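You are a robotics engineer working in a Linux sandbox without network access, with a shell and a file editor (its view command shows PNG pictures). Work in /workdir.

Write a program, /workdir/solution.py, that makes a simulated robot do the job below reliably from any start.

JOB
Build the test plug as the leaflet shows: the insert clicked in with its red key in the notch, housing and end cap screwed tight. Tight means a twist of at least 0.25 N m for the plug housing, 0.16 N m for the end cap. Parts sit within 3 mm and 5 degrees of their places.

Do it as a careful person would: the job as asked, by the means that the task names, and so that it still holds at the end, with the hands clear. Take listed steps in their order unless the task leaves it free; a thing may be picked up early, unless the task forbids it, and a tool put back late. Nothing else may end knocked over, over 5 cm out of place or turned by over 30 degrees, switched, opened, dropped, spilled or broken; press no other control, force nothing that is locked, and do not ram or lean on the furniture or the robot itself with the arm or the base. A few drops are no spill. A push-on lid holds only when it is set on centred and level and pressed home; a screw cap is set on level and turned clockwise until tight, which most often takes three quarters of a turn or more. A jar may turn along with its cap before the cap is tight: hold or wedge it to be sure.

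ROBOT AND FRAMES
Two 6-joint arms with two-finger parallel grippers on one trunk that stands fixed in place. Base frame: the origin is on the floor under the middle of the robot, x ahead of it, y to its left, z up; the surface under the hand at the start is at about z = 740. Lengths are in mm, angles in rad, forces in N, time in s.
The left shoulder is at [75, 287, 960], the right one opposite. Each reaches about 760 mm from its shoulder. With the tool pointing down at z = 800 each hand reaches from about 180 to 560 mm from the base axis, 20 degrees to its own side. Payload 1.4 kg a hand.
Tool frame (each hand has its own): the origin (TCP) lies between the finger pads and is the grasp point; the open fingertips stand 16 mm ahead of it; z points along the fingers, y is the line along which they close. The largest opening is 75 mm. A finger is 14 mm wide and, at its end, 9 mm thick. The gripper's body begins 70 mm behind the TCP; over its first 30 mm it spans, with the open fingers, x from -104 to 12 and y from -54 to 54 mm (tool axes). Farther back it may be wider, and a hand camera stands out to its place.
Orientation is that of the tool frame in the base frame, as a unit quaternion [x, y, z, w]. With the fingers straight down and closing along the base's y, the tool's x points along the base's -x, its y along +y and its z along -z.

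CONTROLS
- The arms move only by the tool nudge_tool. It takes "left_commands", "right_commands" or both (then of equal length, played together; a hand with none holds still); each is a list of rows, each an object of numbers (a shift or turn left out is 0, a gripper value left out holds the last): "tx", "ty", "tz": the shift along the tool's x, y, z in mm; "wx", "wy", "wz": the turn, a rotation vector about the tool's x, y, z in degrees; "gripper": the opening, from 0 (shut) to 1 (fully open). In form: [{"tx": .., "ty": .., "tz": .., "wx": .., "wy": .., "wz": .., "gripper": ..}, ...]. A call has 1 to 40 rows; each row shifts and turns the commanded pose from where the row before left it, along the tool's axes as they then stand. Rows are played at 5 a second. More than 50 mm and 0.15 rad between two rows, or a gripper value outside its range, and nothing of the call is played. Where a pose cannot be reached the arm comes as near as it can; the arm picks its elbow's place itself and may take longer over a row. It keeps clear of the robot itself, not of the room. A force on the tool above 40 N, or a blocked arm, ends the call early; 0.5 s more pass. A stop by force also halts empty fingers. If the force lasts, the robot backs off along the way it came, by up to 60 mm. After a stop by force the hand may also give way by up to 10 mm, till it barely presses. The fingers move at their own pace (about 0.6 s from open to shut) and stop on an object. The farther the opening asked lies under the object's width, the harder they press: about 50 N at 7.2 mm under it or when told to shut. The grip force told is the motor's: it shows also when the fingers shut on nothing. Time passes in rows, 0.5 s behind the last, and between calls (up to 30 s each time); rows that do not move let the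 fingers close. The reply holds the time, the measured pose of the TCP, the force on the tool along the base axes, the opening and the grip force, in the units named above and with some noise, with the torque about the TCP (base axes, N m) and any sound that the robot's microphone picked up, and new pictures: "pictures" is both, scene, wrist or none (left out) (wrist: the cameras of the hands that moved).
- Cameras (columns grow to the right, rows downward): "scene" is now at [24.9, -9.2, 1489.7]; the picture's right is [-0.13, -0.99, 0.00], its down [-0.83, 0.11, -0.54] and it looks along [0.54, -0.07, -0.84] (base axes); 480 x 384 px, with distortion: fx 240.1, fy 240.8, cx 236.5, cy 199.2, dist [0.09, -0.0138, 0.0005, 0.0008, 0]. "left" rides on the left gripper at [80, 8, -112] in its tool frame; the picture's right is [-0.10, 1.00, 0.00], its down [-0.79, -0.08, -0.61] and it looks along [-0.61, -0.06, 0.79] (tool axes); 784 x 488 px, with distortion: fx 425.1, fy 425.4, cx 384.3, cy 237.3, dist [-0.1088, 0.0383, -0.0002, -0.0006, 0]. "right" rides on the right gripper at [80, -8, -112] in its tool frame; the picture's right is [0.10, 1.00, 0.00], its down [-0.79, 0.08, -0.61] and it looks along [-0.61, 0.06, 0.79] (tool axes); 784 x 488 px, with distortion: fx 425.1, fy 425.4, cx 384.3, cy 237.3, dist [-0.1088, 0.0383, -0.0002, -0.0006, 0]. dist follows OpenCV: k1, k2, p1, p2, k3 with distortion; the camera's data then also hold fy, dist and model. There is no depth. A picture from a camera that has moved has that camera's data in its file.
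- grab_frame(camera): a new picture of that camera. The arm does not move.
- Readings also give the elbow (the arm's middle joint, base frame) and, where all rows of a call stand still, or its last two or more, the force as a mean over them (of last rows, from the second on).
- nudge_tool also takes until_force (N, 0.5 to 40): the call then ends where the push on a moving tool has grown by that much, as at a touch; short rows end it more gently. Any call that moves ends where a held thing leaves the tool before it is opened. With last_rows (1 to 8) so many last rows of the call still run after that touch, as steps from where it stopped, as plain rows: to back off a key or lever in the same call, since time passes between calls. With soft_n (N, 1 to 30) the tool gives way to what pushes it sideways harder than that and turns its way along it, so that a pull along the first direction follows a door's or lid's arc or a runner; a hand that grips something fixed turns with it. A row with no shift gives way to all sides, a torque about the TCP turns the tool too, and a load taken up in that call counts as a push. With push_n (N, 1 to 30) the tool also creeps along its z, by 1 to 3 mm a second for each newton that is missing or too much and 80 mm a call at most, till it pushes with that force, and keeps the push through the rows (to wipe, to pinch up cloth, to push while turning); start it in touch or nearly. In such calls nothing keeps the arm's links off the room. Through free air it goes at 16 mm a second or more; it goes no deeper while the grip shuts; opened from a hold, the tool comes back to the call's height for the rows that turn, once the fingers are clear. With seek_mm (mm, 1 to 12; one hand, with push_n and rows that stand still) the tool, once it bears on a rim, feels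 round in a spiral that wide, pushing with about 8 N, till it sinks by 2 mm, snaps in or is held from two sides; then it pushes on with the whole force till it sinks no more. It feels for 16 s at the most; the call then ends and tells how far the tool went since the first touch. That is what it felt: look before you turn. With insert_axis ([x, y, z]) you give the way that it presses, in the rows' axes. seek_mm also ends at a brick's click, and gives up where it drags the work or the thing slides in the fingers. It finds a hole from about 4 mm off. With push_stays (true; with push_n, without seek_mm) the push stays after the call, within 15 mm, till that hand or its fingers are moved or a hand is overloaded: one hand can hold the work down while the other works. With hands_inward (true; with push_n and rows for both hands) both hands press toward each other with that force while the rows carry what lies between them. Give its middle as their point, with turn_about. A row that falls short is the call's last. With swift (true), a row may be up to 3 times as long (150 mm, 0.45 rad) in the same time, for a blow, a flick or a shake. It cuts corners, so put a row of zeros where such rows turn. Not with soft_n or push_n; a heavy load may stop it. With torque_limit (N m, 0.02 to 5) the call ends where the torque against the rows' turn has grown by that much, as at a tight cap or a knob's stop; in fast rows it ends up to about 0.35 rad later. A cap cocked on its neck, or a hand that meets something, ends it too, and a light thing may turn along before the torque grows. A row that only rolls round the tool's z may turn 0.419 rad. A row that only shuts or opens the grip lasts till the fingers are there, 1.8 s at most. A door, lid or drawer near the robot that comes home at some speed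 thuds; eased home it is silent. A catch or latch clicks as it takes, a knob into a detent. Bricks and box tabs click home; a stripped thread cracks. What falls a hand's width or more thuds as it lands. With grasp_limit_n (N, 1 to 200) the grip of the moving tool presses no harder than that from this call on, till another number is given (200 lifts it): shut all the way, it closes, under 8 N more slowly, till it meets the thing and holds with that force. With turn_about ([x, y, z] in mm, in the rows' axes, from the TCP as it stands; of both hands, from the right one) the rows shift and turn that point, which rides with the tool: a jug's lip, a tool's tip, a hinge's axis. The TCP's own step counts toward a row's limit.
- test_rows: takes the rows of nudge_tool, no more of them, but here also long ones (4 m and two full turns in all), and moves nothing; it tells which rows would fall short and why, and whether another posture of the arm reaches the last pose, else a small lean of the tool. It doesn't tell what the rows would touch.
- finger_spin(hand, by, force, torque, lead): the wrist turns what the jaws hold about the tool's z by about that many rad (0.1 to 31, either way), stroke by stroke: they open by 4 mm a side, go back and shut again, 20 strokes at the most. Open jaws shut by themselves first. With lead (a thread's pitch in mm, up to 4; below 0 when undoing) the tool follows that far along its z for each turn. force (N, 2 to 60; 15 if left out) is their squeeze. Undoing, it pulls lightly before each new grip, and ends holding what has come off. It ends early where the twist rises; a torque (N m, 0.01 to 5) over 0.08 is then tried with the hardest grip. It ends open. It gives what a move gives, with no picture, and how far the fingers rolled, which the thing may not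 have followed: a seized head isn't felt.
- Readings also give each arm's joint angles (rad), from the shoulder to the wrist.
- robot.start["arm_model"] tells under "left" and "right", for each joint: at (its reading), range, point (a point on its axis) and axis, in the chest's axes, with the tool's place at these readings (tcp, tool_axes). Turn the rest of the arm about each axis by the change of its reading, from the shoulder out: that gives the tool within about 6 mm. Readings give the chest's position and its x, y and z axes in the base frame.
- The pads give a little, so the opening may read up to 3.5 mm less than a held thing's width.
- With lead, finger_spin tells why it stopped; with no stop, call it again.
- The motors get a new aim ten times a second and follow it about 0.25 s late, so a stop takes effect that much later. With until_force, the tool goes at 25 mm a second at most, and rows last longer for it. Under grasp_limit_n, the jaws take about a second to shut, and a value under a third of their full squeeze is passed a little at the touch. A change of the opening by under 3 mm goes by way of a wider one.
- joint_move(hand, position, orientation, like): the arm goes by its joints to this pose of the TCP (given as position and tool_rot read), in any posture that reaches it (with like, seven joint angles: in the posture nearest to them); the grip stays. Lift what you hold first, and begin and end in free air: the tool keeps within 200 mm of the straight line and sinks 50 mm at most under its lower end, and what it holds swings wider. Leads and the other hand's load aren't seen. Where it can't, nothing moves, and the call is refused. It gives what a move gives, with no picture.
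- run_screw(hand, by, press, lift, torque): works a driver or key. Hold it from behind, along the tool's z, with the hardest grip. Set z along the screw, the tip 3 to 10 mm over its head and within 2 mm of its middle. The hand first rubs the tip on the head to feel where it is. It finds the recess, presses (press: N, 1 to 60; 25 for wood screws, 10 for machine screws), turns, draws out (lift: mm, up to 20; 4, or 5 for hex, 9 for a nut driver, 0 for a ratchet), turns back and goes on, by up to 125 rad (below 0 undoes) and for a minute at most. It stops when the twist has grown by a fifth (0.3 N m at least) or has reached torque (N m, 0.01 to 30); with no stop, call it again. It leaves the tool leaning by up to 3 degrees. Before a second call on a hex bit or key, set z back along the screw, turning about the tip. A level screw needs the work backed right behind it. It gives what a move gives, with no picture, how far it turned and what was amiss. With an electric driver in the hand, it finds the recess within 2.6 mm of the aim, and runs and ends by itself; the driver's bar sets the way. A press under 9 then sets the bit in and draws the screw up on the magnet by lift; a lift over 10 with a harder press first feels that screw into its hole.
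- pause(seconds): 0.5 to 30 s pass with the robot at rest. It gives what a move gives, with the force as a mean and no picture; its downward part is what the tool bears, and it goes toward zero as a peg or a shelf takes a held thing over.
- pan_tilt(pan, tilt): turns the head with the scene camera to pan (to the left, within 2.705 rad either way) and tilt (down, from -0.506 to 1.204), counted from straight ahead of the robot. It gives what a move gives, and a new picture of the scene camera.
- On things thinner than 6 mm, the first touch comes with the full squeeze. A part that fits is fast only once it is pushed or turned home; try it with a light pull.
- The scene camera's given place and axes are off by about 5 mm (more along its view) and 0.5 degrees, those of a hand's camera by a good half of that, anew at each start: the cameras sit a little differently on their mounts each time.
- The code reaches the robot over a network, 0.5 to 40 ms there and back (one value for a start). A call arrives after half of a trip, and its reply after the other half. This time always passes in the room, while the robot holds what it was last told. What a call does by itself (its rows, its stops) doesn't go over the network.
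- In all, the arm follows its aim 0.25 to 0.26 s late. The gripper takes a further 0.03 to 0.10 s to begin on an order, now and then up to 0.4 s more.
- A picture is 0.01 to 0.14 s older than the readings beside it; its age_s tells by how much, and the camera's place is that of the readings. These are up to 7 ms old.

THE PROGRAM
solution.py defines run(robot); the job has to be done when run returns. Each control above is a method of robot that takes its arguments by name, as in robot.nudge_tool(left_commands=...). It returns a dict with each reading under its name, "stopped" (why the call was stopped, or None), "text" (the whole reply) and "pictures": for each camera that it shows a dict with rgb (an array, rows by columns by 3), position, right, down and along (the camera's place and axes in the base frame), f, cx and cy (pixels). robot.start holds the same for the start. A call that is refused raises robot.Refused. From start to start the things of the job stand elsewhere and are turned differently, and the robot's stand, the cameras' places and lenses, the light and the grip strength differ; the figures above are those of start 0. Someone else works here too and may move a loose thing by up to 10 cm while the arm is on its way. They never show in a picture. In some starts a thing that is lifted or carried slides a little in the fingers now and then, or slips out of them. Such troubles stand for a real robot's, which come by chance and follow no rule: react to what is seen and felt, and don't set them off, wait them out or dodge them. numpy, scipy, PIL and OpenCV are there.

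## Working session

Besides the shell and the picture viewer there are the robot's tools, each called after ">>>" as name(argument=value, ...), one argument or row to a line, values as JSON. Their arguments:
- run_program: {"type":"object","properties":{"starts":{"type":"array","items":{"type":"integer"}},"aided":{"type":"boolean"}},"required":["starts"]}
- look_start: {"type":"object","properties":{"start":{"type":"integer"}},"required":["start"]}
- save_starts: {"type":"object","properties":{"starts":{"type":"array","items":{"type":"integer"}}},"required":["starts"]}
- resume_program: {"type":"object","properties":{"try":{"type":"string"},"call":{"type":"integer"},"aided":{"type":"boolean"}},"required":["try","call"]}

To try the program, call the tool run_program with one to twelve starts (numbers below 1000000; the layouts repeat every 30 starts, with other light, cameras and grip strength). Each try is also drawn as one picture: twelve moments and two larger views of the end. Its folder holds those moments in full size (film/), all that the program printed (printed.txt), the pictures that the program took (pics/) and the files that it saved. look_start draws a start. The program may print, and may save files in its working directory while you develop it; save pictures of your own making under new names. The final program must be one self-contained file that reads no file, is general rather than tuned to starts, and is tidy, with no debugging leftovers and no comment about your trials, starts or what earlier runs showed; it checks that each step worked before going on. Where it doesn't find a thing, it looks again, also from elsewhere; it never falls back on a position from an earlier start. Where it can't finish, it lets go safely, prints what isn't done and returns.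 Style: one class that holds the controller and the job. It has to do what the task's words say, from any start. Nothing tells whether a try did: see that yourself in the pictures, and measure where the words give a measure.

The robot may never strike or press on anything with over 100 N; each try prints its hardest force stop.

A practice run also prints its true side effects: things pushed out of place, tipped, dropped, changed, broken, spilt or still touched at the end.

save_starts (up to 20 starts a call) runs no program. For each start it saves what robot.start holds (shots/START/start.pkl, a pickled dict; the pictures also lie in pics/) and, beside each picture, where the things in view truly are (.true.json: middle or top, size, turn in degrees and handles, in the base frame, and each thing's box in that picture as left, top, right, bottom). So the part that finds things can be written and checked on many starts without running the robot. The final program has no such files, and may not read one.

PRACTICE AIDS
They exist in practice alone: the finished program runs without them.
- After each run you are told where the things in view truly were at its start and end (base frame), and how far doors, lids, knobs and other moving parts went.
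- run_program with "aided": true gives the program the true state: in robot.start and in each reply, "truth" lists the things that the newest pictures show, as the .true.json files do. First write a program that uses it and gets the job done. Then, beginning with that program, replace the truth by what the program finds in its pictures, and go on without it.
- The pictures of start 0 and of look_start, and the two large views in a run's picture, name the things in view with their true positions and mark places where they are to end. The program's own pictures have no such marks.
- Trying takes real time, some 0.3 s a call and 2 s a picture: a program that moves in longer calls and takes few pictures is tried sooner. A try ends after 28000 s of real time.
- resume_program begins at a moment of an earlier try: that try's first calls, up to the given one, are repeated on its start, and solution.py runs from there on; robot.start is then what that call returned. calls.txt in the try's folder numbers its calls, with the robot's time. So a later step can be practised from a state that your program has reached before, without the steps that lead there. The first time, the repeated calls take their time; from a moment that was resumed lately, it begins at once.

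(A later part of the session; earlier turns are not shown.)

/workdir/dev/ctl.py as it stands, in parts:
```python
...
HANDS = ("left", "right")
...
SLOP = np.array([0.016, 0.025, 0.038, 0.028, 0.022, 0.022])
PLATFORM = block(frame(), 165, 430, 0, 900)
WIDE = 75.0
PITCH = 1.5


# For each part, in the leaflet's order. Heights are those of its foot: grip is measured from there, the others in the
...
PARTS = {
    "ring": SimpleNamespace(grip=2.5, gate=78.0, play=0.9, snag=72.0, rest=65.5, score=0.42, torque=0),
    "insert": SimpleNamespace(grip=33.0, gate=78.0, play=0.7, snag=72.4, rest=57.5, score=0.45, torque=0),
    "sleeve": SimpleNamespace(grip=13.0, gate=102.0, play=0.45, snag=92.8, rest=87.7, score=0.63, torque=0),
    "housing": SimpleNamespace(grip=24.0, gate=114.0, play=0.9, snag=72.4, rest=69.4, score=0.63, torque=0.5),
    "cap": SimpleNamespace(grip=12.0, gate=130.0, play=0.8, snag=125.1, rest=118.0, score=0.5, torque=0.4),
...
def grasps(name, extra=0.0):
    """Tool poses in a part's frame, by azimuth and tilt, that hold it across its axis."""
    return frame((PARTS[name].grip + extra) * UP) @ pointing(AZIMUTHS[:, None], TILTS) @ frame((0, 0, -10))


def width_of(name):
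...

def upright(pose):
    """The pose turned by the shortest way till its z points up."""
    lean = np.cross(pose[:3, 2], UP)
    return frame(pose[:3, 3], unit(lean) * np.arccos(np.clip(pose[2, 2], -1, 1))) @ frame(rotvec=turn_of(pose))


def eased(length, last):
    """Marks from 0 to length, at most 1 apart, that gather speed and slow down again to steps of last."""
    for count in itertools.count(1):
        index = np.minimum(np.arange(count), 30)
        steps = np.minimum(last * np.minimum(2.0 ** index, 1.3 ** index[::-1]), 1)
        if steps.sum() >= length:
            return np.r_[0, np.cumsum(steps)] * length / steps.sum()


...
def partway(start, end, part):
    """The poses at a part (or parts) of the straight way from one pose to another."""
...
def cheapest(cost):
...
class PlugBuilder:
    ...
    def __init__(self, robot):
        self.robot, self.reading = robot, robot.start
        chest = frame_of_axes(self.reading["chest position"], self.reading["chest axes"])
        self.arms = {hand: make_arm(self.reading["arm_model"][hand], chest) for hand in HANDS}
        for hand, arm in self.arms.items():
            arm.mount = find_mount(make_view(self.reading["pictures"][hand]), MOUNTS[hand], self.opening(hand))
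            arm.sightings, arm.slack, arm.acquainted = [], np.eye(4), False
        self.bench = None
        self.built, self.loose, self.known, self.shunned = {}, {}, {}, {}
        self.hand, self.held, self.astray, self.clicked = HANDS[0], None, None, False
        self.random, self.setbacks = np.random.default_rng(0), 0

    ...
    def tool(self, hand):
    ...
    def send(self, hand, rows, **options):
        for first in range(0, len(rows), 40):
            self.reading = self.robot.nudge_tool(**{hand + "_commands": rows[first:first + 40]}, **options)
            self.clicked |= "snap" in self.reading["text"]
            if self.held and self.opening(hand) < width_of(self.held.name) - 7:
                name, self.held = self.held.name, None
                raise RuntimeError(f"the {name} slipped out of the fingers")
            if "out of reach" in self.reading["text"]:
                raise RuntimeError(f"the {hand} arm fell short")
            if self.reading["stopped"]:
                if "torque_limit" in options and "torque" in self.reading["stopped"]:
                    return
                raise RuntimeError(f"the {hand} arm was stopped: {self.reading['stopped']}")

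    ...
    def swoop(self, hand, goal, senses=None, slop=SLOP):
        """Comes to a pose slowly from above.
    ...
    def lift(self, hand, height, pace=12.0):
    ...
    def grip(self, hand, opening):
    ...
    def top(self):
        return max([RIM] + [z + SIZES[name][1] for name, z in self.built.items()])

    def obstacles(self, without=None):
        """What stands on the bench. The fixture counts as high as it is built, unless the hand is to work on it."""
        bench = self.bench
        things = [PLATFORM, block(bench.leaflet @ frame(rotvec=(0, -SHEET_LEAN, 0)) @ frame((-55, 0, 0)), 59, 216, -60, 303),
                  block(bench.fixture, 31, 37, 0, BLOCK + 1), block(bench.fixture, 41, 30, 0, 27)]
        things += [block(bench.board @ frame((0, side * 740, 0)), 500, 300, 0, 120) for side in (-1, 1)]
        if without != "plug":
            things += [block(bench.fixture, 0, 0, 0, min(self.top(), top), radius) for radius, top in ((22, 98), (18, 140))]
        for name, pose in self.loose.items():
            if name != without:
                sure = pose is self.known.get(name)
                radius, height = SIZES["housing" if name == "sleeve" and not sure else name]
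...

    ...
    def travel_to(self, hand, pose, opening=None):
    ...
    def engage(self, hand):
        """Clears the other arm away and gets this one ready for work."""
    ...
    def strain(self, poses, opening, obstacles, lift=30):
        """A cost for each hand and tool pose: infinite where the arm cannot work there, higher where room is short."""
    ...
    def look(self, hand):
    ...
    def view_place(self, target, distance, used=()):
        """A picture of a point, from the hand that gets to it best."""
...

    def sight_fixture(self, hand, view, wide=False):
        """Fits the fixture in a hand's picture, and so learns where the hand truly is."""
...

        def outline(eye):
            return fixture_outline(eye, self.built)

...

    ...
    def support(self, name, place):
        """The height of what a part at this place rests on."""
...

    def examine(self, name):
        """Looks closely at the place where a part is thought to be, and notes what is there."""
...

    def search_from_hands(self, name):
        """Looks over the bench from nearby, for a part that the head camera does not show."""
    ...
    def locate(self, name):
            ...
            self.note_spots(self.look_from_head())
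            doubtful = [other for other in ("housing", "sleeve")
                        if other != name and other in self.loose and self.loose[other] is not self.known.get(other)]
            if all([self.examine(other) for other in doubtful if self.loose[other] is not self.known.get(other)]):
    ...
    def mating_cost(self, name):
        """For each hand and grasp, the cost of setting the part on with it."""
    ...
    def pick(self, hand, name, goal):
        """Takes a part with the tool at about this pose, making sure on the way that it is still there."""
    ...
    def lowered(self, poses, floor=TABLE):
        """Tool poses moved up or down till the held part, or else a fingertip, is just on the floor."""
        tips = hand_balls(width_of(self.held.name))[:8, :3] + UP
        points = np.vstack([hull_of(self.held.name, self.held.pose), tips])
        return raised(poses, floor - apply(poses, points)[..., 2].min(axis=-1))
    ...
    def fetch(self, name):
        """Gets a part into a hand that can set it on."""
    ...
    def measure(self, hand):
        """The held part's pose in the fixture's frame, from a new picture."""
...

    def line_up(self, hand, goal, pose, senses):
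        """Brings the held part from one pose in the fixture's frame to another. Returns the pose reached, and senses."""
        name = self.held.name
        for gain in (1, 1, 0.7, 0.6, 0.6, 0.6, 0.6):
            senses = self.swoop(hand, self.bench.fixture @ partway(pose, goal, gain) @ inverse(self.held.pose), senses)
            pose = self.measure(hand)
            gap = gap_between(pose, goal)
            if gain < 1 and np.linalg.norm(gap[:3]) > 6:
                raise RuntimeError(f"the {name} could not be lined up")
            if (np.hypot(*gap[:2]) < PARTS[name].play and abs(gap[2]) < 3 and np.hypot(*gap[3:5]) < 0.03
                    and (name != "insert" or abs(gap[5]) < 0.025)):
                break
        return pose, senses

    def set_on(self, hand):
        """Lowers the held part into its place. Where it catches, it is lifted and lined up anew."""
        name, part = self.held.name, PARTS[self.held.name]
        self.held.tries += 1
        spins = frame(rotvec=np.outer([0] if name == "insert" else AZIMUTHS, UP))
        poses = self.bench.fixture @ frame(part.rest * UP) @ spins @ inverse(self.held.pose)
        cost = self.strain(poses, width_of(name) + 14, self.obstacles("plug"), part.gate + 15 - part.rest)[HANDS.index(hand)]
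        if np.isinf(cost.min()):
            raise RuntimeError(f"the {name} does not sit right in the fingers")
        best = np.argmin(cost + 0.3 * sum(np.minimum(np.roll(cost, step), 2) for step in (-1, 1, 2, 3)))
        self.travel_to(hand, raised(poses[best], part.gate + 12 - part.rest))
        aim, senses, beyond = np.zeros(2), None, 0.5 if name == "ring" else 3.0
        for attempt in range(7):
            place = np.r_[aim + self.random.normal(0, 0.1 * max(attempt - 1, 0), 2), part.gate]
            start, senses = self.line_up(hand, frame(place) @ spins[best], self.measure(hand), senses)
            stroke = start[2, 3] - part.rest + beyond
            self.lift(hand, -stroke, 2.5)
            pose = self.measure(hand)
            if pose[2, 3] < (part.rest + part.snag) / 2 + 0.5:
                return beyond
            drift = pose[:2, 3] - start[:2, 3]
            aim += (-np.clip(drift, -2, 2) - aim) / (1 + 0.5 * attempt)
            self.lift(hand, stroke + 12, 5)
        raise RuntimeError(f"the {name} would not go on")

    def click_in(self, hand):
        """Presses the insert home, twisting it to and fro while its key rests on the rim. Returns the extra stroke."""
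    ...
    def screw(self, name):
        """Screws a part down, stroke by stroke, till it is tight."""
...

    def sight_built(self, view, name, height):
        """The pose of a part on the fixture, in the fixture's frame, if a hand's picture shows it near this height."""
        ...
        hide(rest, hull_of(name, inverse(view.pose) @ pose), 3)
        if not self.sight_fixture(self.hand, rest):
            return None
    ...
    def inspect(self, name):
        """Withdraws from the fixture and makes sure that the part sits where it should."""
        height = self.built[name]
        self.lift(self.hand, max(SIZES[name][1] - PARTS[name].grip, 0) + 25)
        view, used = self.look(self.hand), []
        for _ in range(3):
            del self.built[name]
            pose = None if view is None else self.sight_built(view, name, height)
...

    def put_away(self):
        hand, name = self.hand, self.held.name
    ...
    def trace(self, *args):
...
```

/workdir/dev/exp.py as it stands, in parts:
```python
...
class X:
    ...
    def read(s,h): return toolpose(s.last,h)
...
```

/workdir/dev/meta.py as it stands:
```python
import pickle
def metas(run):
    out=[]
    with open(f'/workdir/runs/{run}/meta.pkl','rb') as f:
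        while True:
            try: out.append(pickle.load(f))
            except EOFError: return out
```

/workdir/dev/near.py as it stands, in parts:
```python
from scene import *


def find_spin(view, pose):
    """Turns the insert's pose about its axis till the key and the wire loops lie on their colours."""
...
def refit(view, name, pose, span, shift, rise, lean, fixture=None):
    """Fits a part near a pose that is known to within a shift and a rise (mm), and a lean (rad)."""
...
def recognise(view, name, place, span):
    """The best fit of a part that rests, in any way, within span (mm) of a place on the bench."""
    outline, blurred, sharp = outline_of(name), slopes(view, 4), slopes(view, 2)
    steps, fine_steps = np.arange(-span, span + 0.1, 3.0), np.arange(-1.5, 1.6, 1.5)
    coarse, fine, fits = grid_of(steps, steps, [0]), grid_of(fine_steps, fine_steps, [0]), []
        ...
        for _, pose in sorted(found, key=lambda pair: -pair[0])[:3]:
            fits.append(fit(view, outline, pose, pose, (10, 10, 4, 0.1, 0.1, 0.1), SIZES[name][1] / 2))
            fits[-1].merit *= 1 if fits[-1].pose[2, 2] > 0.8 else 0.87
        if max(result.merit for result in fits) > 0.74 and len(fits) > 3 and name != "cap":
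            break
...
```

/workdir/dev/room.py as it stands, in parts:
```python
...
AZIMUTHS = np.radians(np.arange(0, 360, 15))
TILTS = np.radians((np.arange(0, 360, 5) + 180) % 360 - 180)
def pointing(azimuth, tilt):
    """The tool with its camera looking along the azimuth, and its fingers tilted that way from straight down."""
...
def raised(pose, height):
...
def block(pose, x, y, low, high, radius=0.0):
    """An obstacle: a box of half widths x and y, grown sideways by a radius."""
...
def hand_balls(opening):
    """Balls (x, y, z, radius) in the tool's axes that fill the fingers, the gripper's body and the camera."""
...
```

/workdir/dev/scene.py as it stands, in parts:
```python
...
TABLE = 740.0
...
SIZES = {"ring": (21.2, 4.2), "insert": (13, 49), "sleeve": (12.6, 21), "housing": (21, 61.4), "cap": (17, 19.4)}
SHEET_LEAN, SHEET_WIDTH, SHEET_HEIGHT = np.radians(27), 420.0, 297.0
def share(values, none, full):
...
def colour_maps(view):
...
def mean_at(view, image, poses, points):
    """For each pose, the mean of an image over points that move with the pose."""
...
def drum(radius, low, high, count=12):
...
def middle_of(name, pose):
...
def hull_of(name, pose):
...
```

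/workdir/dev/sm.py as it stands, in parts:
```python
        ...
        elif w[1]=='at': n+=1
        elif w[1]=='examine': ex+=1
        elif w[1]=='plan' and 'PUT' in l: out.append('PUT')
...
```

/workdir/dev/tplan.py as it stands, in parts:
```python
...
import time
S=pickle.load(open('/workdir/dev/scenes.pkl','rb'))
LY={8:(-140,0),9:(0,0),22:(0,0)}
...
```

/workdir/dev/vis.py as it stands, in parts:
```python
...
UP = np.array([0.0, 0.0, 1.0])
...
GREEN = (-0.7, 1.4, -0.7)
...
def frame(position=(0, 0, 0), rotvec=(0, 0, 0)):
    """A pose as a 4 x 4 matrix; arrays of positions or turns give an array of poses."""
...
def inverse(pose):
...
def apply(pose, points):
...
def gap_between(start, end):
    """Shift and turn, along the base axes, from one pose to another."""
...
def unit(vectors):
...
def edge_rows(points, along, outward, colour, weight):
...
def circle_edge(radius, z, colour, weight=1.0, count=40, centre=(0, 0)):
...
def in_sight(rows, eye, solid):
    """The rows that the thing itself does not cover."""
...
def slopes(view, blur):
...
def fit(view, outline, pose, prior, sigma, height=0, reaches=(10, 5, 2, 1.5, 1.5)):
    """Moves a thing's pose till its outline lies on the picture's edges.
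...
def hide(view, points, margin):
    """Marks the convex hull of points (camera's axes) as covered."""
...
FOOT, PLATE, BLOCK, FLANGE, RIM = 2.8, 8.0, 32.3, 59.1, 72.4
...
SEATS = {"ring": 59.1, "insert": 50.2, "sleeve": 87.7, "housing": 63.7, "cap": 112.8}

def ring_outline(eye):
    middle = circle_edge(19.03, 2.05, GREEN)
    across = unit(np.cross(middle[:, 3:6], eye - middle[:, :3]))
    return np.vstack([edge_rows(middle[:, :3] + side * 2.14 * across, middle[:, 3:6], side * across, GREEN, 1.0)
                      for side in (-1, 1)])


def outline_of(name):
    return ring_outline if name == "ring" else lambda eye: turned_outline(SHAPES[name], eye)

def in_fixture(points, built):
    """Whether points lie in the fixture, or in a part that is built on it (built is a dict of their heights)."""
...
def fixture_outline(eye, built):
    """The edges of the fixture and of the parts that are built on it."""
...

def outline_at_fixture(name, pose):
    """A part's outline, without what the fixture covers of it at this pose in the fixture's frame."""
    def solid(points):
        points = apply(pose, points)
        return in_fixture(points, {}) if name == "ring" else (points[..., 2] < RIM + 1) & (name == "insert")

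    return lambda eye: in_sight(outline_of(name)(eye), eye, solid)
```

```bash
cd /workdir; cat > dev/edlib.py <<'E'
class Ed:
    def __init__(s,name): s.p='/workdir/dev/'+name;s.s=open(s.p).read()
    def rep(s,a,b,n=1):
        assert s.s.count(a)==n,(s.s.count(a),a)
        s.s=s.s.replace(a,b)
    def between(s,a,b,new):
        assert s.s.count(a)==1,(s.s.count(a),a)
        i=s.s.index(a);j=s.s.index(b,i+1);s.s=s.s[:i]+new+s.s[j:]
    def save(s): open(s.p,'w').write(s.s)
E
cat > /tmp/ed.py <<'E'
import sys;sys.path.insert(0,'/workdir/dev')
from edlib import Ed
v=Ed('vis.py')
v.between("def ring_outline(","def outline_of(",'''def ring_outline(eye):
    """The ring's section is a square with round corners."""
    middle = circle_edge(19.2, 2.0, GREEN)
    across = unit(np.cross(middle[:, 3:6], eye - middle[:, :3]))
    offset = across * (0.87 + 0.92 * (np.hypot(across[:, 0], across[:, 1]) + np.abs(across[:, 2])))[:, None]
    return np.vstack([edge_rows(middle[:, :3] + side * offset, middle[:, 3:6], side * across, GREEN, 1.0) for side in (-1, 1)])


''')
v.between("def outline_at_fixture(","    return lambda eye: in_sight(outline_of",'''def outline_at_fixture(name, pose):
    """A part's outline, without what the fixture covers of it at this pose in the fixture's frame."""
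    in_bore = name == "insert" and np.hypot(*pose[:2, 3]) < 8 and pose[2, 3] > 40

    def solid(points):
        points = apply(pose, points)
        return in_fixture(points, {}) if name == "ring" else (points[..., 2] < RIM + 1) & in_bore

''')
v.save()
n=Ed('near.py')
n.rep('''    outline, blurred, sharp = outline_of(name), slopes(view, 4), slopes(view, 2)
''','''    outline, blurred, sharp, tint = outline_of(name), slopes(view, 4), slopes(view, 2), colour_maps(view).tint
    radius, height = SIZES[name]
''')
n.rep('''            fits.append(fit(view, outline, pose, pose, (10, 10, 4, 0.1, 0.1, 0.1), SIZES[name][1] / 2))
            fits[-1].merit *= 1 if fits[-1].pose[2, 2] > 0.8 else 0.87
''','''            result = fit(view, outline, pose, pose, (10, 10, 4, 0.1, 0.1, 0.1), height / 2)
            result.merit *= 1 if result.pose[2, 2] > 0.8 else 0.87
            if name in TWINS:
                result.merit *= share(mean_at(view, tint, result.pose[None], drum(0.6 * radius, 0.3 * height, 0.7 * height)), 1, 0.22)[0]
            fits.append(result)
''')
n.rep("from scene import *\n","from scene import *\n\nTWINS = {\"housing\": \"sleeve\", \"sleeve\": \"housing\"}\n")
n.save()
c=Ed('ctl.py')
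c.rep("PLATFORM = block(frame(), 165, 430, 0, 900)","BODY = [block(frame(), 176, 430, 0, 910)] + [block(frame((60, y, 0)), 0, 0, 0, 1000, 90) for y in (-300, 300)]")
c.rep('''        things = [PLATFORM, block(bench.leaflet @ frame(rotvec=(0, -SHEET_LEAN, 0)) @ frame((-55, 0, 0)), 59, 216, -60, 303),
                  block(bench.fixture, 31, 37, 0, BLOCK + 1), block(bench.fixture, 41, 30, 0, 27)]''',
'''        things = BODY + [block(bench.leaflet @ frame(rotvec=(0, -SHEET_LEAN, 0)) @ frame((-55, 0, 0)), 59, 216, -60, 303),
                         block(bench.fixture, 31, 37, 0, BLOCK + 1), block(bench.fixture, 41, 30, 0, 27)]''')
c.rep('"insert": SimpleNamespace(grip=33.0','"insert": SimpleNamespace(grip=33.5')
c.rep('''    return frame((PARTS[name].grip + extra) * UP) @ pointing(AZIMUTHS[:, None], TILTS) @ frame((0, 0, -10))''',
'''    height = PARTS[name].grip + extra + (name == "insert") * 5 * np.minimum(np.abs(TILTS), 0.45)
    return raised(pointing(AZIMUTHS[:, None], TILTS), height) @ frame((0, 0, -10))''')
c.rep("self.hand, self.held, self.astray, self.clicked = HANDS[0], None, None, False","self.hand, self.held, self.astray, self.clicked = HANDS[0], None, False, False")
c.rep('''                name, self.held = self.held.name, None
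                raise RuntimeError(f"the {name} slipped''','''                name, self.held, self.astray = self.held.name, None, True
                raise RuntimeError(f"the {name} slipped''')
c.between("    def examine(","    def search_from_hands(",'''    def note(self, name, pose):
        """Keeps a part's pose, set down on what it rests on."""
        level = pose[2, 2] > np.cos(0.07)
        pose = upright(pose) if level else pose
        floor = self.support(name, middle_of(name, pose)) if level or abs(pose[2, 2]) < 0.05 else TABLE + 1
        self.loose[name] = self.known[name] = raised(pose, floor - hull_of(name, pose)[:, 2].min())

    def identify(self, view, name, place):
        """The best fit of a part near a place. If the other grey part stands there, that is noted and left out."""
        result, twin = recognise(view, name, place, 42), TWINS.get(name)
        self.trace("examine", view, {name: result})
        if twin and twin not in self.built:
            other = recognise(view, twin, place, 42)
            self.trace("twin", view, {twin: other})
            if other.merit > max(result.merit, PARTS[twin].score):
                self.note(twin, other.pose)
                hide(view, hull_of(twin, inverse(view.pose) @ other.pose), 3)
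                result = recognise(view, name, place, 42)
                self.trace("again", view, {name: result})
        return result

    def examine(self, name):
        """Looks closely at the place where a part is thought to be. Returns whether it is there."""
        spot = middle_of(name, self.loose[name])
        place, used = spot.copy(), []
        for _ in range(2):
            place[2] = self.support(name, place)
            view = self.view_place(place + 15 * UP, 215, used)
            if view is None:
                break
            result = self.identify(view, name, place + (1 if place[2] == TABLE else -1) * UP)
            if result.merit > PARTS[name].score:
                self.note(name, result.pose)
                return True
            if result.merit < PARTS[name].score - 0.12:
                break
            place, used = (place + middle_of(name, result.pose)) / 2, [self.tool(self.hand)]
        self.shunned.setdefault(name, []).append(spot)
        if self.known.get(name) is self.loose.pop(name):
            del self.known[name]
        elif name in self.known:
            self.loose[name] = self.known[name]
        return False

''')
c.rep('''            doubtful = [other for other in ("housing", "sleeve")
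                        if other != name''','''            doubtful = [other for other in TWINS if other != name''')
c.rep("tips = hand_balls(width_of(self.held.name))[:8, :3] + UP\n        points = np.vstack([hull_of(self.held.name, self.held.pose), tips])",
      "points = np.vstack([hull_of(self.held.name, self.held.pose), fingertips(self.held.name) + UP])")
c.rep('''def upright(''','''def fingertips(name):
    return hand_balls(width_of(name))[:8, :3]


def upright(''')
c.between("    def line_up(","    def click_in(",'''    def line_up(self, hand, goal, pose, senses):
        """Brings the held part from one pose in the fixture's frame to another. Returns the pose reached, and senses."""
        name = self.held.name
        for gain in (1, 1, 0.7, 0.6, 0.6, 0.6, 0.6):
            move = self.bench.fixture @ partway(pose, goal, gain) @ inverse(self.bench.fixture @ pose)
            senses = self.swoop(hand, move @ self.tool(hand), senses)
            pose = self.measure(hand)
            gap = gap_between(pose, goal)
            if gain < 1 and np.linalg.norm(gap[:3]) > 6:
                raise RuntimeError(f"the {name} could not be lined up")
            if (np.hypot(*gap[:2]) < PARTS[name].play and abs(gap[2]) < 3 and np.hypot(*gap[3:5]) < 0.03
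                    and (name != "insert" or abs(gap[5]) < 0.025)):
                break
        return pose, senses

    def set_on(self, hand):
        """Lowers the held part into its place. Where it catches, it is lifted and lined up anew, a little aside."""
        name, part = self.held.name, PARTS[self.held.name]
        self.held.tries += 1
        spins = frame(rotvec=np.outer([0] if name == "insert" else AZIMUTHS, UP))
        poses = self.bench.fixture @ frame(part.rest * UP) @ spins @ inverse(self.held.pose)
        cost = self.strain(poses, width_of(name) + 14, self.obstacles("plug"), part.gate + 15 - part.rest)[HANDS.index(hand)]
        if np.isinf(cost.min()):
            raise RuntimeError(f"the {name} does not sit right in the fingers")
        best = np.argmin(cost + 0.3 * sum(np.minimum(np.roll(cost, step), 2) for step in (-1, 1, 2, 3)))
        self.travel_to(hand, raised(poses[best], part.gate + 12 - part.rest))
        pose, senses, drift = self.measure(hand), None, np.zeros(3)
        ahead = unit(apply(inverse(self.bench.fixture) @ poses[best], (-1000, 0, 0)) * (1, 1, 0))
        for along, aside in ((0, 0), (0, 0), (1, 0), (-1, 0), (0, 0.8), (0, -0.8), (2, 0), (-2, 0)):
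            place = part.gate * UP + 1.2 * part.play * (along * ahead + aside * np.cross(UP, ahead)) - drift
            start, senses = self.line_up(hand, frame(place) @ spins[best], pose, senses)
            stroke = start[2, 3] - part.rest + BEYOND
            self.lift(hand, -stroke, 2.5)
            pose = self.measure(hand)
            if pose[2, 3] < (part.rest + part.snag) / 2 + 0.5:
                return
            drift += (np.clip(pose[:3, 3] - start[:3, 3], -2, 2) * (1, 1, 0) - drift) * (0.7 if stroke > 35 else 0)
            self.lift(hand, stroke + 15, 5)
            pose = raised(start, 15)
        raise RuntimeError(f"the {name} would not go on")

''')
c.rep("PITCH = 1.5\n","PITCH = 1.5\nBEYOND = 3.0\n")
c.between("    def sight_built(","    def put_away(",'''    def sight_built(self, view, name, heights):
        """The pose of a part on the fixture, in the fixture's frame, if a hand's picture shows it near such a height."""
        rest = SimpleNamespace(**{**vars(view), "hidden": view.hidden.copy()})
        hide(rest, hull_of(name, inverse(view.pose) @ self.bench.fixture @ frame(heights[0] * UP)), 3)
        if not self.sight_fixture(self.hand, rest):
            return None
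        view.pose, fixture = rest.pose, self.bench.fixture
        for doubts in ((3, 1, 3, 0.04), (14, 6, 6, 0.3)):
            result = max((refit(view, name, fixture @ frame(height * UP), *doubts, fixture) for height in heights),
                         key=lambda result: result.merit)
            self.trace("inspect", view, {name: result})
            if result.merit > PARTS[name].score - 0.06:
                self.trace("measure", None, inverse(fixture) @ result.pose)
                return inverse(fixture) @ result.pose
        return None

    def survey(self, name, heights, view=None):
        """Looks for a part on the fixture, from other sides too unless it sits right. Returns its pose there, or None."""
        used, pose = [], None
        for _ in range(3):
            view = view or self.view_place(apply(self.bench.fixture, heights[0] * UP), 200, used)
            seen = view and self.sight_built(view, name, heights)
            pose = pose if seen is None else seen
            if sits(pose, heights[0]):
                break
            used, view = used + [self.tool(self.hand)], None
        return pose

    def inspect(self, name):
        """Withdraws from the fixture and makes sure that the part sits where it should."""
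        self.lift(self.hand, max(SIZES[name][1] - PARTS[name].grip, 0) + 25)
        height = self.built[name]
        self.checked = name
        pose = self.survey(name, [height], self.look(self.hand))
        self.checked = None
        if sits(pose, height) or pose is None and name == "insert":
            return
        if PARTS[name].torque and pose is not None and pose[2, 3] < PARTS[name].rest + 1.5:
            self.built[name] = pose[2, 3]
        elif name != "insert":
            del self.built[name]
            self.astray = True
        raise RuntimeError(f"the {name} does not sit where it should")

    def retrieve(self, name):
        """Deals with a part that may have fallen or caught on the fixture: it is left if it sits right, or taken up."""
        part = PARTS[name]
        height = part.rest if part.torque else SEATS[name]
        pose = self.survey(name, [height, SEATS[name] if part.torque else part.rest, part.snag])
        if name != "insert" and (sits(pose, height) or sits(pose, SEATS[name])):
            self.built[name] = pose[2, 3]
        elif pose is not None:
            self.known[name] = self.bench.fixture @ pose
            poses = self.known[name] @ grasps(name)
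            cost = self.strain(poses, width_of(name) + 16, self.obstacles("plug")) + self.mating_cost(name) + 8 * np.abs(poses[..., 2, 1])
            if np.isinf(cost.min()):
                raise RuntimeError(f"neither hand can get at the {name}")
            best = cheapest(cost)
            self.engage(HANDS[best[0]])
            self.pick(self.hand, name, poses[best[1:]])
        self.astray = False

    def install(self, name):
        if self.astray:
            self.retrieve(name)
        if name not in self.built:
            if not self.held:
                self.fetch(name)
            hand, self.clicked = self.hand, False
            self.set_on(hand)
            pressed = BEYOND + (self.click_in(hand) if name == "insert" else 0)
            self.built[name] = PARTS[name].rest if PARTS[name].torque else SEATS[name]
            self.held = None
            self.lift(hand, 0.7 * pressed)
            self.grip(hand, width_of(name) + 14)
            self.inspect(name)
        if PARTS[name].torque:
            self.screw(name)
            self.inspect(name)

''')
# the part under inspection is left out of the fixture's outline
c.rep('''        height = self.built[name]
        self.checked = name
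        pose = self.survey(name, [height], self.look(self.hand))
        self.checked = None
''','''        height = self.built[name]
        pose = self.survey(name, [height], self.look(self.hand))
''')
c.rep("def sight_fixture(self, hand, view, wide=False):","def sight_fixture(self, hand, view, wide=False, without=None):")
c.rep("            return fixture_outline(eye, self.built)","            return fixture_outline(eye, {name: z for name, z in self.built.items() if name != without})")
c.rep("if not self.sight_fixture(self.hand, rest):","if not self.sight_fixture(self.hand, rest, without=name):")
c.rep('''def eased(''','''def sits(pose, height):
    """Whether a pose in the fixture's frame is on its axis, upright, and at this height."""
    return pose is not None and np.linalg.norm(pose[:3, 3] - height * UP) < 2.4 and pose[2, 2] > np.cos(0.07)


def eased(''')
c.rep('''        return max([RIM] + [z + SIZES[name][1] for name, z in self.built.items()])''',
'''        return max([RIM] + [z + SIZES[name][1] for name, z in self.built.items()]) + 55 * self.astray''')
c.rep("((22, 98), (18, 140))","((22, 98), (18, 190))")
c.save()
E
python3 /tmp/ed.py; sed -i 's/PLATFORM/BODY/' dev/tplan.py; cat dev/tplan.py dev/looks.py dev/tnear.py | head -70; grep -n "doubtful" -A1 dev/ctl.py
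```

```text
from data import *
from ctl import *
import time
S=pickle.load(open('/workdir/dev/scenes.pkl','rb'))
LY={8:(-140,0),9:(0,0),22:(0,0)}
from looks import all_looks,view_of
L=all_looks();lying={}
for i,s in((37,9),(57,22),(32,8)):
    l=L[i];lying[s]=recognise(view_of(l),'insert',l['guess'][:3,3],32).pose
for s in (map(int,sys.argv[1:]) if sys.argv[1:] else range(30)):
    pic,T,d=scene(s);B,F,Lf,K=S[s];st=pickle.load(open(f'/workdir/shots/{s}/start.pkl','rb'))
    b=PlugBuilder(SimpleNamespace(start=st));b.bench=SimpleNamespace(board=B,fixture=F,leaflet=Lf,brink=K,shift=np.zeros(3),first=F);out=[]
    def tr(tag,v,x):
        if tag=='plan': out.append('%s %.0f %s t%.0f%s'%(x[0][0],x[1],x[2][0],x[4],'' if x[5] is None else ' PUT'))
        if tag=='stroke': out.append('(%s t%d n%d)'%(x[0][0],x[1][2],x[2]))
    b.trace=tr
    for n in PARTS:
        if n not in T: continue
        c=np.array(T[n]['centre'],float);P=frame([c[0],c[1],b.support(n,c)],UP*np.radians(T[n]['yaw']-90))
        if n=='insert' and s in lying: P=lying[s];P=frame(c-middle_of(n,P))@P;P=raised(P,740-hull_of(n,P)[:,2].min())
        b.known[n]=b.loose[n]=P
    t=time.time()
    for n in PARTS:
        try:
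            if n in b.known: b.plan(n)
        except RuntimeError as e: pass
        b.known.pop(n,0);b.loose.pop(n,0);b.built[n]=SEATS[n]
        if PARTS[n].torque: b.choose_stroke(n)
    print(s,' | '.join(out),'%.0fs'%(time.time()-t),flush=True)
import sys,glob,pickle;sys.path.insert(0,'/workdir/dev')
from ctl import *
from pv import *
np.set_printoptions(precision=1,suppress=True,linewidth=170)
def all_looks(pat='03[23]_*'):
    out=[]
    for f in sorted(glob.glob(f'/workdir/runs/{pat}/looks.pkl')):
        for l in pickle.load(open(f,'rb')):
            l['run']=f.split('/')[-2];l['bench']=pickle.loads(l['bench']);out.append(l)
    return out
def view_of(l):
    v=make_view(l['pic']);v.pose=l['cam'];hide_gripper(v,l['mount'],l['w']);return v
from looks import *
import time,t036
L=all_looks();T=[];Ph=[];t0=time.time();k=0
for i,l in enumerate(L):
    v=view_of(l);n=l['name']
    place=l['guess'][:3,3]+UP*(9*(n=='ring'))
    for m in ([n] if n not in('sleeve','housing') else ['housing','sleeve']):
        r=recognise(v,m,place,42);t=l['truth'].get(m);c=apply(r.pose,SIZES[m][1]/2*UP);k+=1
        if t and np.linalg.norm(np.array(t['centre'])[:2]-place[:2])<55:
            e=np.linalg.norm(c-t['centre']);dt=np.degrees(np.arccos(r.pose[2,2]))-t['tilt']
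            T.append((m,r.merit,e,dt,i))
        else: Ph.append((m,r.merit,i))
print('per',(time.time()-t0)/k)
for m in PARTS:
    print(m,' '.join('%.2f'%x[1]+('(e%.0f,t%.0f,#%d)'%x[2:] if x[2]>9 or abs(x[3])>4 else '') for x in sorted(T,key=lambda x:x[1]) if x[0]==m),'| phantoms',' '.join('%.2f'%x[1] for x in sorted(Ph,key=lambda x:-x[1]) if x[0]==m))
for c in t036.C:
    if c['kind']=='examine' and c['name']=='housing' and c['call'] in (12,16,20,24,28,89,93,225,229,233,371,640,677,698):
        v=t036.vw(c,75);place=c['vec'][0]*(1,1,0)+(0,0,743)
        print(c['st'],c['call'],*['%s %.2f %s %s'%(m[0],r.merit,r.pose[:3,3],np.degrees(r.pose[:2,2])) for m in('housing','sleeve') for r in [recognise(v,m,place,42)]])
479:            doubtful = [other for other in TWINS if other != name and other in self.loose and self.loose[other] is not self.known.get(other)]
480:            if all([self.examine(other) for other in doubtful if self.loose[other] is not self.known.get(other)]):
481-                if name not in self.loose:
```

```bash
cd /workdir; cat > /tmp/ed.py <<'E'
import sys;sys.path.insert(0,'/workdir/dev')
from edlib import Ed
c=Ed('ctl.py')
c.between("    def inspect(","        elif pose is not None:\n            self.known",'''    def inspect(self, name, felt):
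        """Withdraws from the fixture and makes sure that the part sits where it should, unless it was felt to and is hidden."""
        self.lift(self.hand, max(SIZES[name][1] - PARTS[name].grip, 0) + 25)
        pose = self.survey(name, [self.built[name]], self.look(self.hand))
        if not (sits(pose, self.built[name]) or felt and (pose is None or name == "insert")):
            del self.built[name]
            self.astray = True
            raise RuntimeError(f"the {name} does not sit where it should")

    def retrieve(self, name):
        """Deals with a part that may have fallen or caught on the fixture: it is left if it sits right, or taken up."""
        part = PARTS[name]
        height = part.rest if part.torque else SEATS[name]
        pose = self.survey(name, [height, SEATS[name] if part.torque else part.rest, part.snag])
        if name != "insert" and pose is not None and sits(pose, np.clip(pose[2, 3], SEATS[name], height)):
            self.built[name] = np.clip(pose[2, 3], SEATS[name], height)
''')
c.rep("""            self.inspect(name)
        if PARTS[name].torque:
            self.screw(name)
            self.inspect(name)""","""            self.inspect(name, self.clicked)
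        if PARTS[name].torque:
            self.screw(name)
            self.inspect(name, True)""")
c.rep('''            doubtful = [other for other in TWINS if other != name and other in self.loose and self.loose[other] is not self.known.get(other)]
            if all([self.examine(other) for other in doubtful if self.loose[other] is not self.known.get(other)]):''',
'''            if all([self.examine(other) for other in TWINS if other != name and self.loose.get(other) is not self.known.get(other)]):''')
c.save()
E
python3 /tmp/ed.py; (python3 dev/tplan.py $(seq 0 14) > /tmp/p1 2>&1 &  python3 dev/tplan.py $(seq 15 29) > /tmp/p2 2>&1; wait); cat /tmp/p1 /tmp/p2
```

```text
0 r 9 r t30 | i 7 l t30 | s 1 l t-5 | h 2 l t-15 | (l t2 n15) | c 7 r t30 | (l t3 n11) 8s
1 r -0 r t0 | i 0 l t0 | s 0 r t0 | h 0 r t0 | (l t0 n16) | c 0 r t0 | (l t0 n16) 7s
2 r -0 l t0 | i 8 r t50 PUT | s 10 l t15 | h -0 l t0 | (l t0 n15) | c -0 l t0 | (l t0 n15) 22s
3 r -0 r t0 | i 2 r t0 | s 0 l t0 | h 1 l t0 | (l t0 n15) | c 0 r t0 | (l t0 n15) 7s
4 r -0 r t0 | i 1 r t5 | s 2 r t-15 | h -0 l t0 | (l t0 n16) | c 0 r t0 | (l t0 n16) 7s
5 r 0 r t0 | i 3 r t25 | s 2 r t20 | h -0 r t0 | (r t0 n16) | c 0 r t0 | (r t0 n16) 7s
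6 r 0 r t0 | i 8 l t30 PUT | s -0 l t0 | h 0 l t0 | (l t0 n16) | c 0 r t0 | (l t1 n15) 13s
7 r 2 r t20 | i 2 r t20 | s 8 l t50 PUT | h -0 l t0 | (l t0 n16) | c 2 r t-10 | (l t0 n16) 11s
8 r 1 r t-5 | i 13 r t-60 PUT | s 2 r t-15 | h 2 r t-10 | (l t0 n16) | c 1 l t-5 | (l t0 n16) 13s
9 r 0 r t0 | i 8 r t55 PUT | s -0 r t0 | h 8 r t45 PUT | (r t0 n16) | c 2 r t0 | (r t0 n16) 19s
10 r 0 r t0 | i 0 l t0 | s 0 l t0 | h 0 r t0 | (l t0 n16) | c 7 l t30 | (l t0 n16) 7s
11 r 2 l t15 | i 4 r t30 | s 7 r t30 | h 0 l t0 | (l t0 n15) | c 0 l t0 | (l t0 n15) 7s
12 r 0 r t0 | i 4 l t20 | s 2 r t15 | h -0 r t0 | (r t0 n15) | c 0 r t0 | (r t0 n15) 7s
13 r -0 r t0 | i 2 r t0 | s 0 r t0 | h 9 l t55 PUT | (r t0 n15) | c -0 r t0 | (r t0 n15) 14s
14 r 4 l t30 | i 8 l t40 PUT | s 4 r t30 | h -0 l t0 | (l t0 n16) | c 4 l t30 | (l t0 n16) 12s
15 r 0 r t0 | i 3 l t25 | s 7 r t30 | h 0 l t0 | (l t0 n15) | c 0 r t0 | (l t0 n15) 8s
16 r -0 r t0 | i 5 r t-10 | s -0 r t0 | h 0 l t0 | (l t1 n16) | c 0 r t0 | (l t1 n16) 8s
17 r 0 r t0 | i 2 r t15 | s 2 r t20 | h 0 r t0 | (r t0 n15) | c 12 r t55 PUT | (r t0 n15) 15s
18 r 4 l t30 | i 0 l t0 | s 0 l t0 | h 3 l t25 | (l t0 n16) | c 7 r t30 | (l t0 n16) 8s
19 r 4 l t30 | i 0 l t0 | s 3 l t25 | h 2 l t-10 | (l t0 n15) | c -0 l t0 | (l t0 n15) 7s
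20 r 2 l t20 | i 8 l t35 PUT | s 2 l t-10 | h -0 l t0 | (l t0 n16) | c 1 l t-10 | (l t0 n16) 13s
21 r 2 r t15 | i 1 r t0 | s -0 r t0 | h 0 r t0 | (r t0 n16) | c -0 r t0 | (r t0 n16) 7s
22 r -0 l t0 | i 23 l t115 PUT | s -0 l t0 | h 8 r t40 PUT | (l t1 n16) | c 5 l t-15 | (l t1 n16) 27s
23 r 0 r t0 | i 3 r t25 | s 0 r t0 | h 0 r t0 | (r t0 n16) | c 3 r t25 | (r t0 n16) 7s
24 r 2 r t20 | i 3 l t20 | s 4 l t30 | h 0 l t0 | (l t0 n15) | c 0 l t0 | (l t0 n15) 7s
25 r -0 r t0 | i 0 r t0 | s -0 r t0 | h 0 r t0 | (r t0 n16) | c 8 r t-30 PUT | (r t0 n16) 14s
26 r 0 r t0 | i 0 r t0 | s 9 l t50 PUT | h 3 l t25 | (l t1 n16) | c 0 l t0 | (l t1 n16) 14s
27 r 0 r t0 | i 3 l t25 | s 0 l t0 | h -0 r t0 | (l t0 n16) | c 5 r t20 | (l t0 n16) 7s
28 r 7 r t30 | i 2 r t20 | s 2 r t-10 | h 0 l t0 | (l t1 n15) | c 9 r t50 PUT | (l t1 n15) 13s
29 r 2 r t20 | i -0 l t0 | s 2 l t15 | h 8 l t50 PUT | (l t0 n15) | c 6 l t-15 | (l t0 n15) 13s
```

```bash
cd /workdir; cat > solution.py <<'E'
import sys; sys.path.insert(0,'/workdir/dev')
from full import run
E
python3 - <<'E'
import re
p='/workdir/dev/sm.py';s=open(p).read()
s=s.replace("elif w[1]=='examine': ex+=1","elif w[1]=='examine': ex+=1")
open(p,'w').write(s)
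E
```

```text
(no output)
```

>>> run_program(
  starts=[5,8,2,17,22,0],
  aided=true,
)

```text
start 5: the program ran to its end; ended at 1040 s after 393 calls; force stops 0; side effects: none; picture: runs/043_start5/film.png
truly, at the start (base frame, mm): sealing ring middle [523.0, -170.0, 757.0], turned -135.0 degrees; spacer sleeve middle [595.0, -141.0, 757.0], turned 97.0 degrees; contact insert middle [520.0, 1.0, 765.0], turned 0.0 degrees; plug housing middle [325.0, -159.0, 771.0], turned -175.0 degrees; end cap middle [462.0, -324.0, 750.0], turned -8.0 degrees; peg board middle [523.0, -170.0, 747.0], turned -135.0 degrees; leaflet middle [693.0, -320.0, 873.0], turned -140.0 degrees
truly, at the end (base frame, mm): plug housing middle [424.0, -71.0, 837.0], turned 52.0 degrees; end cap middle [424.0, -71.0, 866.0], turned -129.0 degrees; terminal block middle [322.0, -756.0, 753.0], turned -140.0 degrees; bench bin middle [354.0, -792.0, 782.0], turned -135.0 degrees

start 8: the program ran to its end; ended at 1493 s after 412 calls; force stops 0; side effects: plug housing on the floor; picture: runs/043_start8/film.png
truly, at the start (base frame, mm): sealing ring middle [428.0, -91.0, 757.0], turned -140.0 degrees; spacer sleeve middle [385.0, -184.0, 755.0], turned 92.0 degrees; contact insert middle [292.0, -123.0, 753.0], turned 39.0 degrees; plug housing middle [432.0, -226.0, 771.0], turned 32.0 degrees; end cap middle [571.0, 161.0, 750.0], turned -166.0 degrees; peg board middle [428.0, -91.0, 747.0], turned -140.0 degrees; leaflet middle [645.0, -236.0, 873.0], turned -133.0 degrees
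truly, at the end (base frame, mm): sealing ring middle [424.0, 71.0, 804.0], turned 171.0 degrees; spacer sleeve middle [424.0, 71.0, 841.0], turned -85.0 degrees; contact insert middle [423.0, 72.0, 817.0], turned -139.0 degrees; end cap middle [571.0, 161.0, 750.0], turned -166.0 degrees; terminal block middle [322.0, -614.0, 753.0], turned -140.0 degrees; bench bin middle [354.0, -650.0, 782.0], turned -135.0 degrees; terminal block middle [386.0, -687.0, 753.0], turned -130.0 degrees
Not done: housing, cap (the housing was not found).

start 2: the program ran to its end; ended at 937 s after 324 calls; force stops 0; side effects: none; picture: runs/043_start2/film.png
truly, at the start (base frame, mm): sealing ring middle [523.0, 170.0, 757.0], turned -45.0 degrees; spacer sleeve middle [486.0, 21.0, 751.0], turned -19.0 degrees; contact insert middle [689.0, -73.0, 765.0], turned -172.0 degrees; plug housing middle [412.0, 332.0, 771.0], turned -51.0 degrees; end cap middle [315.0, 101.0, 750.0], turned 65.0 degrees; peg board middle [523.0, 170.0, 747.0], turned -45.0 degrees
truly, at the end (base frame, mm): sealing ring middle [425.0, 71.0, 804.0], turned -178.0 degrees; plug housing middle [424.0, 71.0, 837.0], turned -179.0 degrees; end cap middle [424.0, 71.0, 866.0], turned 48.0 degrees

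start 17: the program ran to its end; ended at 734 s after 259 calls; force stops 0; side effects: none; picture: runs/043_start17/film.png
truly, at the start (base frame, mm): sealing ring middle [523.0, -170.0, 757.0], turned -135.0 degrees; spacer sleeve middle [605.0, -190.0, 751.0], turned -91.0 degrees; contact insert middle [524.0, -78.0, 765.0], turned -73.0 degrees; plug housing middle [352.0, -134.0, 771.0], turned 84.0 degrees; end cap middle [692.0, -28.0, 750.0], turned -24.0 degrees; peg board middle [523.0, -170.0, 747.0], turned -135.0 degrees; leaflet middle [730.0, -262.0, 873.0], turned -131.0 degrees
truly, at the end (base frame, mm): sealing ring middle [424.0, -71.0, 804.0], turned 3.0 degrees; plug housing middle [424.0, -71.0, 837.0], turned -86.0 degrees; end cap middle [424.0, -71.0, 866.0], turned 127.0 degrees; bench bin middle [354.0, -792.0, 782.0], turned -135.0 degrees

start 22: the program ran to its end; ended at 1258 s after 451 calls; force stops 0; side effects: none; picture: runs/043_start22/film.png
truly, at the start (base frame, mm): sealing ring middle [523.0, 99.0, 757.0], turned -45.0 degrees; spacer sleeve middle [327.0, 149.0, 751.0], turned -69.0 degrees; contact insert middle [513.0, 202.0, 753.0], turned 133.0 degrees; plug housing middle [682.0, -168.0, 771.0], turned 109.0 degrees; end cap middle [480.0, 39.0, 750.0], turned 161.0 degrees; peg board middle [523.0, 99.0, 747.0], turned -45.0 degrees; leaflet middle [609.0, 281.0, 873.0], turned -45.0 degrees
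truly, at the end (base frame, mm): sealing ring middle [424.0, 1.0, 804.0], turned -33.0 degrees; plug housing middle [424.0, 0.0, 837.0], turned 52.0 degrees; end cap middle [424.0, 0.0, 866.0], turned -51.0 degrees; insulating tape middle [367.0, 721.0, 749.0], turned -45.0 degrees

start 0: the program ran to its end; ended at 418 s after 154 calls; force stops 0; side effects: none; picture: runs/043_start0/film.png
truly, at the start (base frame, mm): sealing ring middle [604.0, -39.0, 757.0], turned -133.0 degrees; spacer sleeve middle [419.0, -38.0, 751.0], turned 118.0 degrees; contact insert middle [634.0, 113.0, 765.0], turned 165.0 degrees; plug housing middle [380.0, -144.0, 771.0], turned 150.0 degrees; end cap middle [421.0, -227.0, 750.0], turned 65.0 degrees; peg board middle [604.0, -39.0, 747.0], turned -133.0 degrees; leaflet middle [722.0, -181.0, 873.0], turned -129.0 degrees
truly, at the end (base frame, mm): sealing ring middle [495.0, 71.0, 804.0], turned -88.0 degrees; spacer sleeve middle [495.0, 71.0, 841.0], turned 117.0 degrees; contact insert middle [494.0, 72.0, 817.0], turned -138.0 degrees; plug housing middle [495.0, 71.0, 843.0], turned 164.0 degrees; end cap middle [421.0, -227.0, 750.0], turned 65.0 degrees; terminal block middle [393.0, -614.0, 753.0], turned -140.0 degrees; bench bin middle [424.0, -650.0, 782.0], turned -135.0 degrees; terminal block middle [456.0, -687.0, 753.0], turned -130.0 degrees
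Not done: housing, cap (the left arm does not reach).
```

```bash
cd /workdir; python3 dev/sm.py 043 | cut -c1-260
```

```text
043_start0 | ring@3 (ex3 at5) | insert@45 (ex1 at10) | sleeve@81 (ex2 at6) | housing@109 (ex1 at6) | screw@139 
     ERR@139 the left arm does not reach | housing@141 | screw@141 
     ERR@141 the left arm does not reach | housing@143 | screw@143 
     ERR@143 the left arm does not reach | housing@145 | screw@145 
     ERR@145 the left arm does not reach | housing@147 | screw@147 
     ERR@147 the left arm does not reach | housing@149 | screw@149 
     ERR@149 the left arm does not reach | housing@151 | screw@151 
     ERR@151 the left arm does not reach | housing@153 | screw@153 
     ERR@153 the left arm does not reach END t 418 real 443
043_start17 | ring@3 (ex3 at5) | insert@43 (ex1 at7) | sleeve@72 (ex1 at8) | housing@103 (ex1 at8) | screw@133 (ex0 at1) | cap@180 PUT (ex2 at5) | screw@222 (ex0 at1) END t 734 real 777
043_start2 | ring@3 (ex3 at6) | insert@41 PUT 
     ! 67 ["right hand out of reach, approached as far as the arm can: row 6 (row 6: the arm would meet the robo (ex1 at0) 
     ERR@67 the right arm fell short | insert@69 (ex1 at8) | sleeve@101 (ex1 at0) 
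     ERR@112 the sleeve is no longer where it was seen | sleeve@114 (ex1 at10) | housing@150 
     ! 163 ['stopped in row 10 (left hand): the held thing left the tool; the commanded pose is now the measured (ex1 at0) 
     ERR@163 the housing slipped out of the fingers | housing@165 PUT (ex2 at7) | screw@214 (ex0 at1) | cap@257 (ex1 at7) | screw@285 (ex0 at1) END t 937 real 1026
043_start22 | ring@9 (ex3 at1) 
     ERR@39 the left arm does not reach | ring@40 (ex0 at22) 
     ERR@92 the ring would not go on | ring@98 (ex1 at5) | insert@123 PUT PUT (ex3 at6) | sleeve@184 (ex1 at10) | housing@218 PUT (ex2 at5) 
     ERR@255 the housing could not be lined up | housing@256 (ex0 at4) 
     ERR@264 the housing could not be lined up | housing@271 (ex1 at4) 
     ERR@291 the housing could not be lined up | housing@292 (ex0 at7) 
     ERR@306 the housing could not be lined up | housing@314 (ex1 at5) | screw@340 (ex0 at1) | cap@386 (ex1 at6) | screw@416 (ex0 at1) END t 1258 real 1366
043_start5 | ring@3 (ex4 at26) 
     ERR@93 the ring would not go on | ring@94 (ex0 at26) 
     ERR@154 the ring would not go on | ring@160 (ex1 at7) | insert@192 (ex1 at8) | sleeve@224 (ex2 at10) | housing@263 (ex1 at4) | screw@285 (ex0 at1) | cap@330 (ex1 at6) | screw@357 (ex0 at1) END t 1040 real 1098
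043_start8 | ring@3 (ex3 at6) | insert@42 PUT PUT (ex2 at9) | sleeve@101 (ex1 at9) | housing@133 
     ! 146 ['stopped in row 11 (right hand): the held thing left the tool; the commanded pose is now the measure (ex1 at0) 
     ERR@146 the housing slipped out of the fingers 
     ! 148 ['heard: thud, thud'] | housing@148 (ex7 at0) 
     ERR@192 the housing was not found | housing@194 (ex6 at0) 
     ERR@230 the housing was not found | housing@232 (ex3 at0) 
     ERR@260 the housing was not found | housing@262 (ex6 at0) 
     ERR@296 the housing was not found | housing@298 (ex9 at0) 
     ERR@339 the housing was not found | housing@341 (ex5 at0) 
     ERR@373 the housing was not found | housing@375 (ex6 at0) 
     ERR@411 the housing was not found END t 1493 real 1426
```

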